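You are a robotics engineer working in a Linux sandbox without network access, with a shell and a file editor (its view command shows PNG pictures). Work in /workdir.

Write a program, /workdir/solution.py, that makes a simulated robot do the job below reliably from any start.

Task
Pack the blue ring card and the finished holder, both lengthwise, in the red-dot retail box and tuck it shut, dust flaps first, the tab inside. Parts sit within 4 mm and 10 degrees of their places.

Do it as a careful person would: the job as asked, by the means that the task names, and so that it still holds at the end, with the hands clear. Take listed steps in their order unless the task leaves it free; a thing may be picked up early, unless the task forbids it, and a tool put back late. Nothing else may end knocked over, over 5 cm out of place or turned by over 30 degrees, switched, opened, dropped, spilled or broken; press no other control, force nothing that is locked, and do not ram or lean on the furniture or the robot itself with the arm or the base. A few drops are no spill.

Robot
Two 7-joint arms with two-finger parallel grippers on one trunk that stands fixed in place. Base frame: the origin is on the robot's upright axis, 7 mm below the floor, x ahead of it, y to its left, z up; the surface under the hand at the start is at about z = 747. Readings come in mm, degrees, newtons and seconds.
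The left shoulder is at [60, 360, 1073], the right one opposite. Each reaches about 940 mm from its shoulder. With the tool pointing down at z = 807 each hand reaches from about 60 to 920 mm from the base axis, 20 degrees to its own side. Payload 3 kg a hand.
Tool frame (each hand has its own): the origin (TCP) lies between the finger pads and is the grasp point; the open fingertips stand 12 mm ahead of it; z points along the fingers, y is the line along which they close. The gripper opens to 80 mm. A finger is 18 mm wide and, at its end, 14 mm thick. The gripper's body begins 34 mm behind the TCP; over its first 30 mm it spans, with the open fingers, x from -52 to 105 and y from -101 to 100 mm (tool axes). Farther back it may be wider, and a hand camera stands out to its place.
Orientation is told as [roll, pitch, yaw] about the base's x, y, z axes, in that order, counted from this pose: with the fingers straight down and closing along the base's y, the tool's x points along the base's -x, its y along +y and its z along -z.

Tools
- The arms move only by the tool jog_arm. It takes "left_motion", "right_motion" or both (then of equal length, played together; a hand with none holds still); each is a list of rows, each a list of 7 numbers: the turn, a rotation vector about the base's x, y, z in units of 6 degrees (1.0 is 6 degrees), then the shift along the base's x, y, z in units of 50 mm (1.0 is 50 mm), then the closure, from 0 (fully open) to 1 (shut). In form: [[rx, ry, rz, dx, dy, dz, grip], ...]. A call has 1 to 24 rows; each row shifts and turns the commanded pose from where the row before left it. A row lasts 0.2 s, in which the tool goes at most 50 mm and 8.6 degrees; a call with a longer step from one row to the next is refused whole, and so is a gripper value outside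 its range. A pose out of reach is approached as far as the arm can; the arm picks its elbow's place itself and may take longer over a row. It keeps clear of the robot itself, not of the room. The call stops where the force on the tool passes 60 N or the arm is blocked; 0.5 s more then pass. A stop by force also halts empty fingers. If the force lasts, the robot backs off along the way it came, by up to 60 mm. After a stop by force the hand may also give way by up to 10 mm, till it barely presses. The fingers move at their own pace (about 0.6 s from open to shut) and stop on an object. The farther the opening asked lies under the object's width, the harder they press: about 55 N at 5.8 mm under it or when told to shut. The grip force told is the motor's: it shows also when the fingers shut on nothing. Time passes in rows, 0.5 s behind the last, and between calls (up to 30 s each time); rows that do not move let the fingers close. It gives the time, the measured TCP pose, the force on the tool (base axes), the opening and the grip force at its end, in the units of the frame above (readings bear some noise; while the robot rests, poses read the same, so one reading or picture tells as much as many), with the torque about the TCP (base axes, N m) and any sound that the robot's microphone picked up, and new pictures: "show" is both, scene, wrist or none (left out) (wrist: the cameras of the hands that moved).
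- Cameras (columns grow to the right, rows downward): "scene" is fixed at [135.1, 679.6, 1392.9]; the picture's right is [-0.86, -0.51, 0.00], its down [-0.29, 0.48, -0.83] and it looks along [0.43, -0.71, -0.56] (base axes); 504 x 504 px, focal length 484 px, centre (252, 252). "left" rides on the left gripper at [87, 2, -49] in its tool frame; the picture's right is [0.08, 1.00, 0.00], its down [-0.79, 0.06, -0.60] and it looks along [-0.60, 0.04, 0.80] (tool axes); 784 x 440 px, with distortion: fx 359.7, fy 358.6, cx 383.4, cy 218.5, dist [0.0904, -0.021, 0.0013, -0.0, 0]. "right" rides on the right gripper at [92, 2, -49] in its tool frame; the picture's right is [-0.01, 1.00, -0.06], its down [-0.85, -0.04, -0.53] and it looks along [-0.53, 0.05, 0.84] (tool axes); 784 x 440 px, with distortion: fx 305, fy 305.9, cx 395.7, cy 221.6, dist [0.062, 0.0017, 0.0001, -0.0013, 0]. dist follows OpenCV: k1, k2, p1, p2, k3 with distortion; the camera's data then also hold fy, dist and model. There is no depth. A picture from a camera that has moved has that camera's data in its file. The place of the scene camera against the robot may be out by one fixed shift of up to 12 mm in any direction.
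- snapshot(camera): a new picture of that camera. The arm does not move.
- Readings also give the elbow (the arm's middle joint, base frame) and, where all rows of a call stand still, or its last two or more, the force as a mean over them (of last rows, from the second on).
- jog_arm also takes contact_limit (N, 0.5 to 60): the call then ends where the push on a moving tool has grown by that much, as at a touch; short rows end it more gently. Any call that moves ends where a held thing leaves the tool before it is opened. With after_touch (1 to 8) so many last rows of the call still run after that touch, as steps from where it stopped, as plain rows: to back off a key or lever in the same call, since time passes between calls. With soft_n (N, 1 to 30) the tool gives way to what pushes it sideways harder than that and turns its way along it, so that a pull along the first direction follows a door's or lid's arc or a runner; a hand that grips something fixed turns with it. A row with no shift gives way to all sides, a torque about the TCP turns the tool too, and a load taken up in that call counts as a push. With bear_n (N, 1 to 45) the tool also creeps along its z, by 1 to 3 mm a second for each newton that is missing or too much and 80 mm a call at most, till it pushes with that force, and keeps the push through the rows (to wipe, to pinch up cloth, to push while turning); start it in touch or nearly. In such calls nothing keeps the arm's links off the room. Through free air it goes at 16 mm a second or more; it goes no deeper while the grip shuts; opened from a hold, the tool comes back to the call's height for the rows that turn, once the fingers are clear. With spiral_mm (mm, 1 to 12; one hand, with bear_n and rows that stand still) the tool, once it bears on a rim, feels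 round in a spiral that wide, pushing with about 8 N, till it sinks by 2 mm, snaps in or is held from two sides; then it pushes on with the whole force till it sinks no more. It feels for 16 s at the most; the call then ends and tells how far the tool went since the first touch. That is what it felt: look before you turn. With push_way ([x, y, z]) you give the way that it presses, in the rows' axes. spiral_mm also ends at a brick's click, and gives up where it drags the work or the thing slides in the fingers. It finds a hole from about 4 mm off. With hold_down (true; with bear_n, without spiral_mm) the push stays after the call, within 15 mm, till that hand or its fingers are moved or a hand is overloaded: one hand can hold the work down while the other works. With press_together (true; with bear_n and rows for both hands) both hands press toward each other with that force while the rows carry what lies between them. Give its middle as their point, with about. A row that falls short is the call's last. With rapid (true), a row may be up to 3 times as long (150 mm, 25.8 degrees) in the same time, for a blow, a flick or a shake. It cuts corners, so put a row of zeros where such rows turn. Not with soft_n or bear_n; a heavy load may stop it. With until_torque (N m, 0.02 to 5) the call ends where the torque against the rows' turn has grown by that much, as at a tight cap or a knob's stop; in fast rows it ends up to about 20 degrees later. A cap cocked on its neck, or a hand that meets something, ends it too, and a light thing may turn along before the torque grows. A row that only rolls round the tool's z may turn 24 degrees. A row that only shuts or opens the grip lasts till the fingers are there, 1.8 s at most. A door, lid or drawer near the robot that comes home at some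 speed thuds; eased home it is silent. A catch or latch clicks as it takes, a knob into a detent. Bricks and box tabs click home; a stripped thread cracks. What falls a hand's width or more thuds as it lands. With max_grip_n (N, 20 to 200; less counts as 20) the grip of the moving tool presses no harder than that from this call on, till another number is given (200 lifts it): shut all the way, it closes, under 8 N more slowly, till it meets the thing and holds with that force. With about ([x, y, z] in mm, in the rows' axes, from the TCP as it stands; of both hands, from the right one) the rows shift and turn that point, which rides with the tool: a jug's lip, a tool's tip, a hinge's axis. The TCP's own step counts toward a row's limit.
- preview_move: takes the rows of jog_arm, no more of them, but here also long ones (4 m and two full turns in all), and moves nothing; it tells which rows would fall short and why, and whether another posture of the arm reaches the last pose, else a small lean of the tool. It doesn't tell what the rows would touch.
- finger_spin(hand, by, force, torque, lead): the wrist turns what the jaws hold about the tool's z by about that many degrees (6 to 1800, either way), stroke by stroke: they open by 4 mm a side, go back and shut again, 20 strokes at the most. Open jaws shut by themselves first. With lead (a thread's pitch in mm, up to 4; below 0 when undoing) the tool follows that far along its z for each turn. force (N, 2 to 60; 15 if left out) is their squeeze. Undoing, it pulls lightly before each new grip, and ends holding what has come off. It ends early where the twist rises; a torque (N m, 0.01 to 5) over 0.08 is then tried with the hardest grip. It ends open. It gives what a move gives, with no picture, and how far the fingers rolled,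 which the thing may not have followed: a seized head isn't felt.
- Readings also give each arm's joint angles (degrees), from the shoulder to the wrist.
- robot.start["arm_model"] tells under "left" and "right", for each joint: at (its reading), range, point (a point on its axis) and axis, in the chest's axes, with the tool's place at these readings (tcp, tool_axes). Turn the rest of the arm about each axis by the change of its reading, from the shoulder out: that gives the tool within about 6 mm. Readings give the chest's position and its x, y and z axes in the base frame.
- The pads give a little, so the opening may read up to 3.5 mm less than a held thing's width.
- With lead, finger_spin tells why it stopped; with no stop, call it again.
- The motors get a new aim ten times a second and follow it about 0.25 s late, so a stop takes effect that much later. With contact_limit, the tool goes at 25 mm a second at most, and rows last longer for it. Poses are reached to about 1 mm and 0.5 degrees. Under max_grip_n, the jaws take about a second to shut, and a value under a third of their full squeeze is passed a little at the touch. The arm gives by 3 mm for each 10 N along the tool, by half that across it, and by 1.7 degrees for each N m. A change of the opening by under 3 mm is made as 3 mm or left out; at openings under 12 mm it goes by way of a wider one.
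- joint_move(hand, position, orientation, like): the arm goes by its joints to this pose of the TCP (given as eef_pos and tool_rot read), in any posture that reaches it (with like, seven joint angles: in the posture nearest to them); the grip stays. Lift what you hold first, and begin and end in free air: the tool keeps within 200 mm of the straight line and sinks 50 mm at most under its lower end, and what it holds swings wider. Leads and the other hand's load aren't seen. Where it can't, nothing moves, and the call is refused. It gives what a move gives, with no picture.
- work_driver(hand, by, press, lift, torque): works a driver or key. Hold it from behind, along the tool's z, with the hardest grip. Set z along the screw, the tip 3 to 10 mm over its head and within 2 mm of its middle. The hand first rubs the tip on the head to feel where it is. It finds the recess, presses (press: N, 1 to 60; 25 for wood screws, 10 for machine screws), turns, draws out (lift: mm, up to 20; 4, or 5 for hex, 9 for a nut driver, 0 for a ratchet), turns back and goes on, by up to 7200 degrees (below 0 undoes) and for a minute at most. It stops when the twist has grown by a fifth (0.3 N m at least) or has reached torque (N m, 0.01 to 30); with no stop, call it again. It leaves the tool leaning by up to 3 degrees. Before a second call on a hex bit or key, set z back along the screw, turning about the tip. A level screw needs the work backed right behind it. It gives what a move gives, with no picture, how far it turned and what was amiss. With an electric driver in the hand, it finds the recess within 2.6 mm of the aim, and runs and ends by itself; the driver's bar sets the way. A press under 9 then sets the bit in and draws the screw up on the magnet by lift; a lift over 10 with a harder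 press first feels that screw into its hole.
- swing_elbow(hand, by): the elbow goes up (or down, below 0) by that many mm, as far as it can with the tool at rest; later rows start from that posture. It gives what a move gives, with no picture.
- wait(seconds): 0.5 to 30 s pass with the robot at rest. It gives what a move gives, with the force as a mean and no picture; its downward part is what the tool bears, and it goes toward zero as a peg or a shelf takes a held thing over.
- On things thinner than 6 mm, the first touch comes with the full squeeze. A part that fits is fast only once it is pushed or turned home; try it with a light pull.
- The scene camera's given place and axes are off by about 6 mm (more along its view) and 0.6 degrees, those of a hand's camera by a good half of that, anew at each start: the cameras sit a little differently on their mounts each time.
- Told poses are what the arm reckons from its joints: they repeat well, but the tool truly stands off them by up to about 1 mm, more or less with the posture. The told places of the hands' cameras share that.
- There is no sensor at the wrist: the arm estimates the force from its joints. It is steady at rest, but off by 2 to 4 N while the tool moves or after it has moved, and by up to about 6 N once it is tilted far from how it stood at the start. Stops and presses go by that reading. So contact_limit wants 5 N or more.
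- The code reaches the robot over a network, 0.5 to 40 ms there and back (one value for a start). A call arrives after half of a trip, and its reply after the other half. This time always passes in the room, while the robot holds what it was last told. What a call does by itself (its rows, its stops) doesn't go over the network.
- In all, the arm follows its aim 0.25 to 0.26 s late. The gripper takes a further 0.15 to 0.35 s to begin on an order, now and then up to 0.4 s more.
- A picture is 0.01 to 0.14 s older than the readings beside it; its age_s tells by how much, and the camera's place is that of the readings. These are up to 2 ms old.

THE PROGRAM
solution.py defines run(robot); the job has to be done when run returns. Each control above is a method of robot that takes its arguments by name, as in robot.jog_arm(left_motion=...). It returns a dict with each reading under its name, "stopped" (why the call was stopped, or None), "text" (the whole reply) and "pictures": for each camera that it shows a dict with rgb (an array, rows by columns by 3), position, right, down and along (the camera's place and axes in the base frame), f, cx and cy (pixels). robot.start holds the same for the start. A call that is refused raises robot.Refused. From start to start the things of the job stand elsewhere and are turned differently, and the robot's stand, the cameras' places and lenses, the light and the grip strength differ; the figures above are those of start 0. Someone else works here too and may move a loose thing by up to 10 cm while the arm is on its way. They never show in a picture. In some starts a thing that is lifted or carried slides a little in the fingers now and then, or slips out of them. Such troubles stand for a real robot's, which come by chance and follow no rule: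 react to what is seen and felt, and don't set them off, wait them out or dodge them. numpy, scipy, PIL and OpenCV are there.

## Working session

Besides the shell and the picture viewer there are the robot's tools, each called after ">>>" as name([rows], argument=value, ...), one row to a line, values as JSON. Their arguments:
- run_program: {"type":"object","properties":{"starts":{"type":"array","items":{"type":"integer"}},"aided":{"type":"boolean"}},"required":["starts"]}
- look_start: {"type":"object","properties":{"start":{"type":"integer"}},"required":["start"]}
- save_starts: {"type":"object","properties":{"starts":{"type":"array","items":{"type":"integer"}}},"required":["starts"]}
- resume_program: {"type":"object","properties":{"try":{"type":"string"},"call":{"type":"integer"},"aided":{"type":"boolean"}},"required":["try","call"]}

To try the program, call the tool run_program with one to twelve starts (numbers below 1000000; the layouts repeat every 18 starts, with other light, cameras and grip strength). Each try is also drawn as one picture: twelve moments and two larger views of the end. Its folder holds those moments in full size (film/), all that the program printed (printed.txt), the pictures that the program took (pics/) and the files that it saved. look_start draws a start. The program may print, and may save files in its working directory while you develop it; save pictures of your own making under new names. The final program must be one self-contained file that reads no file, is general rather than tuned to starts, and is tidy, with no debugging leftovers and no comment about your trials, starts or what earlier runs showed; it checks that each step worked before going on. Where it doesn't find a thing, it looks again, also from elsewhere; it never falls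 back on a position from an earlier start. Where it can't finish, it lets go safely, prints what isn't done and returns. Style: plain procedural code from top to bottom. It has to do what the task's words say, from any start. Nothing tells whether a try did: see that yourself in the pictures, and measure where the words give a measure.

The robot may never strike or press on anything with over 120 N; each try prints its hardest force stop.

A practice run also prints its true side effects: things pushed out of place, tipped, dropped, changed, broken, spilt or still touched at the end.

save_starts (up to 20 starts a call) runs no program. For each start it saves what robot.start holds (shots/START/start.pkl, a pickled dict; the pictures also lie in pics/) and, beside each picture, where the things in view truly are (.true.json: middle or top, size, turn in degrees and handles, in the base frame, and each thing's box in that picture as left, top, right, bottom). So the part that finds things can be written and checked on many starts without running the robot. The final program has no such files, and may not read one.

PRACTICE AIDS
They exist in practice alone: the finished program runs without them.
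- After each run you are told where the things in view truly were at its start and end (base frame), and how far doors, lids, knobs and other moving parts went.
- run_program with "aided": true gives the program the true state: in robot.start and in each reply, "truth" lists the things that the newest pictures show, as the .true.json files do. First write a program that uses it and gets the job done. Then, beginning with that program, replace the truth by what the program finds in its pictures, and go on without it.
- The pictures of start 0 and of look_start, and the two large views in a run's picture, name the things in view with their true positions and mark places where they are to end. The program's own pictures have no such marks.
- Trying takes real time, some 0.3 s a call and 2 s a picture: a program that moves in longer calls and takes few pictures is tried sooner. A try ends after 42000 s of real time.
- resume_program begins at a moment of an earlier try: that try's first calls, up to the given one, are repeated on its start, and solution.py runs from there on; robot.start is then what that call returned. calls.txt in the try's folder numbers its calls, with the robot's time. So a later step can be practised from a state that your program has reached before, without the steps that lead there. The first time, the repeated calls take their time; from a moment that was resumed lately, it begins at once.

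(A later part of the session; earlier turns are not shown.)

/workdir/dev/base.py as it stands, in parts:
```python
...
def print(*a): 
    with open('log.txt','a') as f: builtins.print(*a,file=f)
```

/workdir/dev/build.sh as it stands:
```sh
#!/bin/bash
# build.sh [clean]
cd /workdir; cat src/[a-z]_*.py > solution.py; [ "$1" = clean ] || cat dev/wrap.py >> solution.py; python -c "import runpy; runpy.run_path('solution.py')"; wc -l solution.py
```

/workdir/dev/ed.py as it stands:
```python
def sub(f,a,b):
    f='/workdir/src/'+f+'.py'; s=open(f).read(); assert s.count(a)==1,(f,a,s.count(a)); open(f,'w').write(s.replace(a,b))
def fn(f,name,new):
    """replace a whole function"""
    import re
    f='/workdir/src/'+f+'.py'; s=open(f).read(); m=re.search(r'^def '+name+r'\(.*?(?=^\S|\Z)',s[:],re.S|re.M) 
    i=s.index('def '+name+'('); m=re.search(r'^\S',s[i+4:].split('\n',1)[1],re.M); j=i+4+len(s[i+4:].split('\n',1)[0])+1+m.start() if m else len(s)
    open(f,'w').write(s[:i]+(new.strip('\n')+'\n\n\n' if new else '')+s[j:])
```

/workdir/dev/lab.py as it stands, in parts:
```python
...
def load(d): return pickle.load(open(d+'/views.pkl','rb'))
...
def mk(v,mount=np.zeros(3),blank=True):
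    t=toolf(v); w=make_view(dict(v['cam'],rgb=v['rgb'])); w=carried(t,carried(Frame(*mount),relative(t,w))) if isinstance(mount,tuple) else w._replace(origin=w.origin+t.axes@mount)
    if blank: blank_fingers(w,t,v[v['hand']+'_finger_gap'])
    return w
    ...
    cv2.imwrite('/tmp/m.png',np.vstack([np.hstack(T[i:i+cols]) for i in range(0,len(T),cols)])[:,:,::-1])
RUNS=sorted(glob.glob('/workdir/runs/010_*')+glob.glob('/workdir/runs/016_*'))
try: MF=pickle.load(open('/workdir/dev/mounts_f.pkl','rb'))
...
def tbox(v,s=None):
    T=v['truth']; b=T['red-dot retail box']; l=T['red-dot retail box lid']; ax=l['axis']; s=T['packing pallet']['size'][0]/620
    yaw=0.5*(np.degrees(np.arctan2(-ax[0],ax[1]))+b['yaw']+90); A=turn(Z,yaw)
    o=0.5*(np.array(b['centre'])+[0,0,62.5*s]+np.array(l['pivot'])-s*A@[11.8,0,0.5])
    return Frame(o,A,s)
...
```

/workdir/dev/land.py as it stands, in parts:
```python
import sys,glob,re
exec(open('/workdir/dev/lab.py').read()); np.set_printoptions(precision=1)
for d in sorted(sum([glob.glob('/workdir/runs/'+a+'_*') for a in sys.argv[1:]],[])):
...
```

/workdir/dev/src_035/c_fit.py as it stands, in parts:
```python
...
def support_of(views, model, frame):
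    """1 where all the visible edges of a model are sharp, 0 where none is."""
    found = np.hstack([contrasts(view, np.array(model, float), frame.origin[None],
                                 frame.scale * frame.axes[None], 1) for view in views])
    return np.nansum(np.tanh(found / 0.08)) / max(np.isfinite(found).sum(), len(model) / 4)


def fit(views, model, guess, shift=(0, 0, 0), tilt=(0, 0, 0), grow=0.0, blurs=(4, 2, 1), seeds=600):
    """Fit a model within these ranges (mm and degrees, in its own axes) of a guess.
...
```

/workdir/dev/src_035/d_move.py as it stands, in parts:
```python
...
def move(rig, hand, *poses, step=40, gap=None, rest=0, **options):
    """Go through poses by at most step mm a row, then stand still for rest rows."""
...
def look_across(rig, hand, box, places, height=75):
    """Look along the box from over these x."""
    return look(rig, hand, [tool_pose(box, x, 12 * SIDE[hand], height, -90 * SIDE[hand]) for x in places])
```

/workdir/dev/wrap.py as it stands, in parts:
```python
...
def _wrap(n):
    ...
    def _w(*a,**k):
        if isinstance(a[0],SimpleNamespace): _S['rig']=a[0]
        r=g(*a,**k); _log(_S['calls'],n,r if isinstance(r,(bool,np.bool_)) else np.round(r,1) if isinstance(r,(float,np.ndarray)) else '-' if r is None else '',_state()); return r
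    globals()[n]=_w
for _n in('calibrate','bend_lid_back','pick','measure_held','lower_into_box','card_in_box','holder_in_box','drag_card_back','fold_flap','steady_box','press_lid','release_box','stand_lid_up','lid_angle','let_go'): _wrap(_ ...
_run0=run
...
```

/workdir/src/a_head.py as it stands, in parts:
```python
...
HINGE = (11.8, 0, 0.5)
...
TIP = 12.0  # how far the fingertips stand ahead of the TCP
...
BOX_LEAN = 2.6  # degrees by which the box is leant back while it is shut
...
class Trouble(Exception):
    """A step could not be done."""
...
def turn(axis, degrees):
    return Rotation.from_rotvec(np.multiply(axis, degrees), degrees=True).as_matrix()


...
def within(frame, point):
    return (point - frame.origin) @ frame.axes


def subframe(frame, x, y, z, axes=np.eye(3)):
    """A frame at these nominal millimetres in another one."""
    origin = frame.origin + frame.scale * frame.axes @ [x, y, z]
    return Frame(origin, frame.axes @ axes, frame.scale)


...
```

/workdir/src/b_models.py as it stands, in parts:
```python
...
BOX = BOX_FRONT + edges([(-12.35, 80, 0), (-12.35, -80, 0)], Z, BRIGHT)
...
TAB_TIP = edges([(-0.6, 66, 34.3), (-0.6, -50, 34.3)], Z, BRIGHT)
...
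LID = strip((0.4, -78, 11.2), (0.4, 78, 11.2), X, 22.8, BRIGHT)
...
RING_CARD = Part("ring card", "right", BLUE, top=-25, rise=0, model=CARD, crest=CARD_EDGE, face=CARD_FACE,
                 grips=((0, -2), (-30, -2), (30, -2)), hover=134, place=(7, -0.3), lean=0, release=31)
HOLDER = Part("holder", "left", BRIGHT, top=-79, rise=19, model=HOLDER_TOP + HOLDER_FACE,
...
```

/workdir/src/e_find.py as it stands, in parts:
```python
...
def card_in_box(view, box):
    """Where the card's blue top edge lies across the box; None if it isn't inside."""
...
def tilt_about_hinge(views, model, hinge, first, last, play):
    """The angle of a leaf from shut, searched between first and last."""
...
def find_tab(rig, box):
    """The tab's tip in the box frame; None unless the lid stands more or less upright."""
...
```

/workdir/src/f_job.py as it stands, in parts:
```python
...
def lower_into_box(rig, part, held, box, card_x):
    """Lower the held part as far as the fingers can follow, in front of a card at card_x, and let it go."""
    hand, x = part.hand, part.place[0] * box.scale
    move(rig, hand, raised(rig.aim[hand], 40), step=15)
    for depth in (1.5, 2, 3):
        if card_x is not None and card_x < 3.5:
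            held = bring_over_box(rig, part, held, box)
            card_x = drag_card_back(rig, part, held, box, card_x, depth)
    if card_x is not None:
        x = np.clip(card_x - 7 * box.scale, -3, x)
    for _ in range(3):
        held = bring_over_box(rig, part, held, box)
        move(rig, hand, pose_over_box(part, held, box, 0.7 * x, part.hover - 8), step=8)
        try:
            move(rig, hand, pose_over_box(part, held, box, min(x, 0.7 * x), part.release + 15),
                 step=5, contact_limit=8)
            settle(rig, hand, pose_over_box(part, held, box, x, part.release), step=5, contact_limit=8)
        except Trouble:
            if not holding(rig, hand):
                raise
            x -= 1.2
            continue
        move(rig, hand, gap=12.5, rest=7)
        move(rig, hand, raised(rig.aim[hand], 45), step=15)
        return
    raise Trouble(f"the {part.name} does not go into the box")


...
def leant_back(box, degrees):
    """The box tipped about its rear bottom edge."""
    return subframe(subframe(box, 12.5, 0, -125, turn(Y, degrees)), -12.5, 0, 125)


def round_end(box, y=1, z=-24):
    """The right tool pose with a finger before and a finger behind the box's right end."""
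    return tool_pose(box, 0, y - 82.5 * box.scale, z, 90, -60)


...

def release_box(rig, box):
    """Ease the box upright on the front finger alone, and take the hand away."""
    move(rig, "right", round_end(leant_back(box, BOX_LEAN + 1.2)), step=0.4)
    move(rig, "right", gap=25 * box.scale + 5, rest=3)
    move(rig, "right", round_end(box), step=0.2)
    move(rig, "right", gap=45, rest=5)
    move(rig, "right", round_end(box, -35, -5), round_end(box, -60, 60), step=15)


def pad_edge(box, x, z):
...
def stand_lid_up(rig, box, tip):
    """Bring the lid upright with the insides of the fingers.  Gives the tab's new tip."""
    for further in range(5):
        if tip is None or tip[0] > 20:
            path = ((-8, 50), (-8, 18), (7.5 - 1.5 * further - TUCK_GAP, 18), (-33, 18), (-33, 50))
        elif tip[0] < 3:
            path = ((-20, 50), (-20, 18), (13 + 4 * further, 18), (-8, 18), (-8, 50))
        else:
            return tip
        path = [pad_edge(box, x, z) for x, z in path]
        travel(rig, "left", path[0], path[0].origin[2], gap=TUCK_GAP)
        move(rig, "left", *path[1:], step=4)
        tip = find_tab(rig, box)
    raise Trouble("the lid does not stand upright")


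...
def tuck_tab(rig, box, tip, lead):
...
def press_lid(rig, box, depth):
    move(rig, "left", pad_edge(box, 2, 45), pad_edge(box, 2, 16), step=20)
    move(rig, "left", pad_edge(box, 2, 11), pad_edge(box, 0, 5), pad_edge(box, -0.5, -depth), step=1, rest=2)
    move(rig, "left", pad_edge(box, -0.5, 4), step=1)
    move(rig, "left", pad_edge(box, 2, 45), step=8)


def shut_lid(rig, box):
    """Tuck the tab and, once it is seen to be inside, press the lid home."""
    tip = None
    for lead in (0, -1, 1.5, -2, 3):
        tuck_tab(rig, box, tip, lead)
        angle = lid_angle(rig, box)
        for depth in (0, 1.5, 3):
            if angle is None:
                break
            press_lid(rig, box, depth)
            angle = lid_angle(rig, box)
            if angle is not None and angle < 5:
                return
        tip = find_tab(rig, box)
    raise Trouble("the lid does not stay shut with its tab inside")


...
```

```bash
cd /workdir && grep -E "lower_into|bring_over" runs/048_start71/trace.txt | grep ' r ' | sed 's/#.*//; s/| holder[^|]*//' | cut -c1-200; grep -E "CARD_FACE|BOX_FRONT|measure_box" runs/048_start71/log.txt | head -7; grep -E "lid_angle|find_tab|stand_lid" runs/048_start69/log.txt | cut -c1-150;  grep -E "lower_into|bring_over" runs/048_start73/trace.txt | grep ' r ' | sed 's/#.*//; s/| holder[^|]*//' | cut -c1-200
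```

```text
136 161.0 lower_into_box r [ 411.4 -168.4  888.3] [ 0.1  0.  96. ] 4.3 [-0.4 -0.4 -0.2] box t0 | card -92.1,-191.2,28 t0 y-180 h1 | L92 R92 lid 139 tab 11   
137 164.4 bring_over_box r [ 488.4   31.2 1007.4] [ 0.1  0.  96.1] 3.9 [-0.7 -1.2  1.8] box t0 | card 5.9,-1.6,147 t0 y-180 h1 | L92 R92 lid 139 tab 11   
142 172.6 lower_into_box r [ 488.    29.5 1000. ] [-0.1  0.4 96. ] 3.9 [-0.3 -1.   1.4] box t0 | card 5.8,-2.6,140 t0 y-180 h2 | L92 R92 lid 139 tab 11   
143 174.9 lower_into_box r [489.   29.8 968.3] [-0.2  0.5 96. ] 3.9 [-1.4 -1.7  2.4] box t3 | card 6.8,-2.7,108 t1 y-180 h1 | L92 R83 lid 166 tab 12  stopped in row 9 (right hand): the force on the to
144 176.5 bring_over_box r [ 486.8   30.1 1008.5] [ 0.  -0.1 96.1] 3.9 [-1.7 -1.4  1.1] box t0 | card 2.8,-2.3,148 t0 y-180 h1 | L92 R82 lid 138 tab 12   
149 183.3 lower_into_box r [ 485.5   32.  1000.5] [ 0.1  0.  96.1] 3.9 [ 0.  -2.7 -0.1] box t0 | card 1.0,-0.1,140 t0 y-180 h1 | L92 R82 lid 138 tab 12   
150 187.2 lower_into_box r [486.   32.5 920.4] [ 0.1  0.  96.1] 3.9 [-0.5 -0.3  2.6] box t0 | card 1.1,0.9,60 t0 y-180 h1 | L92 R82 lid 138 tab 12   
151 188.7 lower_into_box r [487.2  32.3 904.4] [ 0.1  0.  96.1] 3.9 [ 0.  -0.4  1.1] box t0 | card 3.0,-0.3,44 t0 y-180 h-0 | L92 R84 lid 138 tab 12   
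152 189.6 lower_into_box r [488.6  31.8 905.7] [ 0.1  0.  96.1] 3.9 [-1.2  0.   1. ] box t0 | card 4.0,-0.4,45 t0 y-180 h-0 | L92 R84 lid 138 tab 12   
153 191.9 lower_into_box r [488.6  31.8 905.7] [ 0.1  0.  96.1] 12.9 [-1.1  0.1  1.2] box t0 | card 5.0,-0.5,-9 t2 y-180 h1 | L92 R84 lid 138 tab 12   
154 193.3 lower_into_box r [487.8  31.8 950.1] [ 0.1  0.  96. ] 12.9 [ 0.2 -2.1  0. ] box t0 | card 3.0,-0.3,-9 t1 y-180 h1 | L91 R84 lid 138 tab 12   
  98 measure_box<bend_lid_back BOX 0.86 [ 0.8  0.3 -0.5] [ 0.   0.  -0.2] s-0.3 0.3s
  110 measure_box<bend_lid_back BOX 0.84 [ 1.  -0.1 -0.2] [ 0.   0.  -0.2] s-0.3 0.3s
  141 measure_held<bring_over_box BOX_FRONT 0.83 [ 1.  -1.9 -0.2] [ 0.   0.  -0.2] s-0.3 0.1s
  141 measure_held<bring_over_box CARD_FACE 1.00 [  5.9   0.5 135.2] [-0.2 -0.1 -0.2] s-0.3 0.0s
  148 measure_held<bring_over_box BOX_FRONT 0.88 [-1.  -0.2  1.4] [0.  0.  0.1] s-0.3 0.1s
  148 measure_held<bring_over_box CARD_FACE 1.00 [  2.7  -1.8 134.4] [0.1 0.1 0.2] s-0.3 0.0s
  163 measure_box<pack BOX 0.84 [ 0.8  0.4 -0.4] [0.  0.  0.1] s-0.3 0.3s
  266 tilt_about_hinge<find_tab TAB_TIP 0.99 [11.9 -0.3  0.7] [ 0.   5.2 -0.3] s-0.1 0.0s
266 stand_lid_up [12.2 -0.  32.9] box t1 | card 6.0,-0.9,-9 t1 y-180 h-0 | holder -3.0,-0.1,-31 t89 y0 h8 | L42 R42 lid 101 tab 17
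  279 tilt_about_hinge<lid_angle LID 0.72 [10.3  0.7  1.4] [179.9 -87.6 179.9] s-0.1 0.1s
279 lid_angle -5.0 box t2 | card 8.0,-1.8,-9 t2 y-180 h-0 | holder -1.0,1.0,-31 t88 y-1 h8 | L42 R42 lid 94 tab 24
  289 tilt_about_hinge<lid_angle LID 0.73 [11.4  0.7 -1.2] [  0.  -62.9  -0.3] s-0.1 0.1s
289 lid_angle 24.5 box t2 | card 8.0,-1.8,-9 t2 y-180 h-0 | holder -1.0,1.0,-31 t89 y-1 h8 | L42 R42 lid 94 tab 24
  299 tilt_about_hinge<lid_angle LID 0.69 [11.1  0.7 -1.3] [  0.  -62.2  -0.3] s-0.1 0.1s
299 lid_angle 25.2 box t1 | card 8.0,-1.8,-9 t1 y-180 h-0 | holder -0.0,1.0,-31 t89 y-1 h8 | L42 R42 lid 94 tab 23
  309 tilt_about_hinge<lid_angle LID 0.66 [11.3  0.7 -1.2] [  0.  -62.1  -0.3] s-0.1 0.1s
309 lid_angle 25.3 box t1 | card 8.0,-1.8,-9 t1 y-180 h-0 | holder -0.0,1.0,-31 t89 y-1 h8 | L43 R42 lid 94 tab 23
  318 tilt_about_hinge<find_tab TAB_TIP 1.00 [11.8  0.7  1.2] [ 0.  -3.7 -0.3] s-0.1 0.0s
318 stand_lid_up [ 7.3 -0.  33.3] box t1 | card 8.0,-1.8,-9 t1 y-180 h-0 | holder -0.0,1.0,-31 t89 y-1 h8 | L43 R43 lid 94 tab 23
  331 tilt_about_hinge<lid_angle LID 1.00 [12.2  0.7  0.9] [  0.  -71.7  -0.3] s-0.1 0.1s
331 lid_angle 15.7 box t2 | card 8.0,-1.8,-9 t2 y-180 h-0 | holder -0.0,1.0,-31 t88 y-1 h8 | L10 R10 lid 18 tab 102
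  341 tilt_about_hinge<lid_angle LID 0.82 [11.6  0.7  1.4] [  0.1 -86.9  -0.3] s-0.1 0.1s
341 lid_angle 0.5 box t2 | card 8.0,-1.8,-9 t2 y-180 h-0 | holder -0.0,1.0,-31 t88 y-1 h8 | L1 R1 lid -0 tab 88
136 159.8 lower_into_box r [ 414.4 -110.8  878.3] [-0.1 -0.4 84.7] 3.9 [ 0.1 -0.7 -3.1] box t0 | card -93.6,-190.0,28 t0 y-180 h-0 | L92 R92 lid 138 tab 11   
137 163.1 bring_over_box r [528.3  70.1 998. ] [ 0.  -0.3 84.7] 3.9 [-0.3 -0.9 -1. ] box t0 | card 4.0,0.4,147 t0 y-180 h-0 | L92 R92 lid 138 tab 11   
142 171.3 lower_into_box r [529.   70.3 989.4] [ 0.  -0.2 84.7] 3.9 [-0.4 -0.6 -0.1] box t0 | card 4.0,0.4,139 t0 y-180 h1 | L92 R92 lid 138 tab 11   
143 175.2 lower_into_box r [528.7  70.  909.4] [ 0.  -0.2 84.7] 3.9 [-0.5  0.7  0.9] box t0 | card 4.0,0.4,59 t0 y-180 h1 | L92 R92 lid 138 tab 11   
144 176.7 lower_into_box r [530.2  70.5 894.9] [ 0.  -0.2 84.7] 3.9 [0.2 0.  0.9] box t0 | card 6.0,0.5,44 t0 y-180 h-0 | L92 R92 lid 138 tab 11   
145 177.6 lower_into_box r [530.5  69.2 893.8] [ 0.1 -0.7 84.7] 3.9 [-0.1  0.5  0.5] box t0 | card 6.1,-0.5,43 t0 y-180 h1 | L92 R92 lid 138 tab 11   
146 179.8 lower_into_box r [530.5  69.3 893.8] [ 0.1 -0.7 84.7] 12.9 [-0.2  0.5  0.6] box t0 | card 2.0,0.2,-9 t2 y-180 h1 | L91 R92 lid 138 tab 11   
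147 181.1 lower_into_box r [529.9  69.  938.7] [ 0.1 -0.7 84.7] 12.9 [ 0.5 -0.8 -3.1] box t0 | card 2.0,0.2,-9 t2 y-180 h1 | L91 R92 lid 138 tab 11   
```

```bash
cd /workdir
cat > /tmp/t.py <<'EOF'
exec(open('/workdir/dev/lab.py').read())
from multiprocessing import Pool
R=sorted(sum([glob.glob('/workdir/runs/'+a+'_*') for a in('026','031','032','033','035','046','047','048')],[]))
def job(d):
    L=load(d); V=[v for v in L if v['tag']=='lid_angle']; out=[]
    if not V: return out
    U=[v for v in L if v['tag']=='measure_box' and v['hand']=='left'][-3:]
    b,_=fit([mk(v,v['mount']) for v in U],BOX,subframe(tbox(U[1]),0,0,0,turn(Y,2.6)),shift=(6,4,4),tilt=(0,0,1.5))
    for i in range(0,len(V)-1,2):
        W=[mk(v,v['mount']) for v in V[i:i+2]]; h=subframe(b,*HINGE)
        _,a,q=tilt_about_hinge(W,LID,h,-5,40,(2.5,0,2.5))
        leaf,a2,q2=tilt_about_hinge(W,TAB_TIP,h,40,120,(0,0,2.5))
        c=card_in_box(W[1],b)
        out.append((d[-11:].replace('start',''),V[i]['truth']['red-dot retail box lid']['now'],round(a),round(q,2),round(a2),round(q2,2),round(min(support_of([w],TAB_TIP,leaf) for w in W),2)))
    return out
O=sum(Pool(2).map(job,R),[]); pickle.dump(O,open('/tmp/O.pkl','wb'))
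f=lambda o:' '.join(map(str,o))
print('open:',*[f(o) for o in O if o[1]>37],sep='\n')
S=[o for o in O if o[1]<=37]
print('tucked, low LID:',*[f(o) for o in sorted(S,key=lambda o:o[3])[:5]],sep='\n')
print('tucked, high TIP:',*[f(o) for o in sorted(S,key=lambda o:-o[6])[:8]],sep='\n')
EOF
OMP_NUM_THREADS=1 timeout 570 python /tmp/t.py
```

```text
open:
/026_8 66.1 24 0.36 54 1.0 1.0
033_38 65.9 40 0.42 54 1.0 1.0
048_69 94.5 -5 0.73 84 1.0 1.0
048_69 94.5 25 0.74 83 1.0 1.0
048_69 94.5 25 0.69 83 1.0 1.0
048_69 94.5 25 0.67 83 1.0 1.0
tucked, low LID:
047_57 -0.0 0 0.78 69 0.97 0.96
031_15 -0.0 1 0.8 69 0.96 0.95
031_16 -0.0 0 0.8 71 0.96 0.95
032_15 -0.0 -1 0.8 70 0.99 0.98
033_14 -0.0 0 0.81 68 0.97 0.95
tucked, high TIP:
/026_2 24.7 23 1.0 69 1.0 0.99
/026_2 -0.0 -1 0.99 69 1.0 0.99
/026_3 23.2 21 0.99 71 0.99 0.99
031_16 22.5 20 0.95 71 0.99 0.99
032_16 21.5 19 0.98 71 1.0 0.99
032_28 27.7 26 1.0 65 0.99 0.99
033_14 21.2 19 0.96 68 0.99 0.99
035_44 19.6 17 1.0 69 1.0 0.99
```

```bash
cd /workdir && sed -i "s/v\['tag'\]=='lid_angle'/v['tag']=='find_tab'/; s/range(0,len(V)-1,2)/range(0,len(V)-2,3)/; s/V\[i:i+2\]/V[i:i+3]/; s/print('open:',\*\[f(o) for o in O if o\[1\]>37\]/P=[o for o in O if o[1]>37]; print(min(o[6] for o in P)); print('open:',*[f(o) for o in sorted(P,key=lambda o:-o[3])[:6]]/" /tmp/t.py && OMP_NUM_THREADS=1 timeout 570 python /tmp/t.py; grep -E "tuck_tab" runs/048_start69/trace.txt | sed 's/#.*//; s/| card.*| L/| L/' | cut -c1-170 | head -8
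```

```text
0.91
open:
048_69 94.4 10 0.68 83 1.0 1.0
031_17 92.3 -3 0.64 84 1.0 1.0
046_32 91.0 2 0.61 79 1.0 1.0
033_37 87.3 36 0.59 81 1.0 1.0
047_61 99.2 3 0.59 91 0.99 0.98
048_67 104.0 1 0.59 97 0.97 0.91
tucked, low LID:
031_15 -0.0 -2 0.84 71 0.53 -0.08
031_15 -0.0 -2 0.86 72 0.54 -0.07
031_15 -0.0 -1 0.87 49 0.42 -0.04
031_15 -0.0 -1 0.89 73 0.53 -0.08
031_16 -0.0 0 0.9 73 0.53 -0.09
tucked, high TIP:
031_16 -0.0 0 0.92 75 0.56 -0.02
031_16 -0.0 -1 0.9 74 0.55 -0.03
031_15 -0.0 -1 0.87 49 0.42 -0.04
031_15 -0.0 -1 0.97 73 0.54 -0.06
031_16 -0.0 0 0.93 76 0.54 -0.06
031_15 -0.0 -2 0.86 72 0.54 -0.07
031_15 -0.0 -2 0.84 71 0.53 -0.08
031_15 -0.0 -1 0.89 73 0.53 -0.08
267 345.9 tuck_tab l [518.4  40.8 933.1] [ -2.6  -0.1 -91.3] 55.9 [-1.6  0.3  0.2] box t1 | L42 R42 lid 101 tab 17   
268 347.0 tuck_tab l [517.2  40.9 919.1] [ -2.6  -0.1 -91.4] 55.9 [-0.1  0.   1.6] box t1 | L42 R42 lid 101 tab 17   
269 347.9 tuck_tab l [516.7  41.8 920.1] [ -2.6  -0.2 -91.3] 55.9 [ 0.  -1.1  0.9] box t1 | L42 R42 lid 101 tab 18   
270 353.3 tuck_tab l [497.7  41.8 894.9] [ -2.6  -0.2 -91.3] 55.9 [-0.9 -0.2  0.4] box t2 | L41 R41 lid 94 tab 24 thud  
271 356.0 tuck_tab l [493.2  41.7 885.2] [ -2.6  -0.2 -91.4] 55.9 [-0.9  0.5  1.2] box t2 | L42 R42 lid 94 tab 24   
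272 359.3 tuck_tab l [483.   41.6 887.9] [ -2.6  -0.2 -91.3] 55.9 [-0.6 -0.2 -0.8] box t2 | L42 R42 lid 94 tab 24   
273 361.5 tuck_tab l [477.6  41.8 930.3] [ -2.6  -0.1 -91.3] 55.9 [-1.4  0.4 -2.8] box t2 | L42 R42 lid 94 tab 24   
319 418.1 tuck_tab l [512.7  41.8 935.7] [ -2.4   0.1 -91.2] 55.9 [-1.7 -0.2  1.8] box t1 | L43 R43 lid 94 tab 23   
```

```bash
cd /workdir && cat > /tmp/e4.py <<'EOF'
exec(open('/workdir/dev/ed.py').read())
fn('e_find','lid_angle','')
fn('e_find','find_tab','''
def inspect_lid(rig, box):
    """The tab's tip in the box frame, if the lid stands up, and the lid's angle, if its tab is inside."""
    views, hinge = look_across(rig, "left", box, (-70, 0, 45)), subframe(box, *HINGE)
    leaf, _, _ = tilt_about_hinge(views, TAB_TIP, hinge, 40, 120, (0, 0, 2.5))
    if all(support_of([view], TAB_TIP, leaf) > 0.55 for view in views):
        return within(box, subframe(leaf, 0, 0, 33.7).origin), None
    _, angle, support = tilt_about_hinge(views, LID, hinge, -5, 40, (2.5, 0, 2.5))
    return None, (angle if support > 0.6 and angle < 37 else None)
''')
sub('f_job','''        move(rig, "left", *path[1:], step=4)
        tip = find_tab(rig, box)''','''        move(rig, "left", *path[1:], step=4)
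        tip, _ = inspect_lid(rig, box)''')
fn('f_job','shut_lid','''
def shut_lid(rig, box):
    """Tuck the tab and, once it is seen to be inside, press the lid home."""
    tip = None
    for lead in (0, 0, -1, 1.5, -2, 3):
        tuck_tab(rig, box, tip, lead)
        tip, angle = inspect_lid(rig, box)
        for depth in (0, 1.5, 3):
            if angle is None:
                break
            press_lid(rig, box, depth)
            tip, angle = inspect_lid(rig, box)
            if angle is not None and angle < 5:
                return
    raise Trouble("the lid does not stay shut with its tab inside")
''')
fn('f_job','release_box','''
def release_box(rig, box):
    """Loosen the fingers while the box bears on its nest, ease it upright, and take the hand away."""
    move(rig, "right", round_end(leant_back(box, 2.6 * BOX_LEAN)), step=0.4)
    move(rig, "right", gap=25 * box.scale + 5, rest=3)
    move(rig, "right", round_end(box), step=0.2)
    move(rig, "right", gap=45, rest=5)
    move(rig, "right", round_end(box, -35, -5), round_end(box, -60, 60), step=15)
''')
sub('f_job','''            x -= 1.2
''','''            x -= 0 if card_x is None else 1.2
''')
sub('b_models','place=(7, -0.3)','place=(7, 0.2)')
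EOF
python /tmp/e4.py && sed -i "s/'lid_angle','let_go'/'inspect_lid','let_go'/; s/else '-' if r is None else '',_state/else '-' if r is None else [x if x is None else np.round(x,1).tolist() for x in r] if n=='inspect_lid' else '',_state/" dev/wrap.py && sed -i 's/lid_angle/inspect_lid/' dev/sum.sh && dev/build.sh; cat dev/sum.sh
```

```text
993 solution.py
#!/bin/bash
# sum.sh run-prefix : key lines of each log
for d in /workdir/runs/$1_*; do echo "== ${d##*/}"; grep -E "^[0-9]+ (drag_card_back|inspect_lid|let_go)|STOPPED|REACH" $d/log.txt | sed -E 's/ y-?1(79|80) / /; s/ \| holder -?[0-9]{2,3}\.[0-9],[^|]*//' | cut -c1-150; done
```

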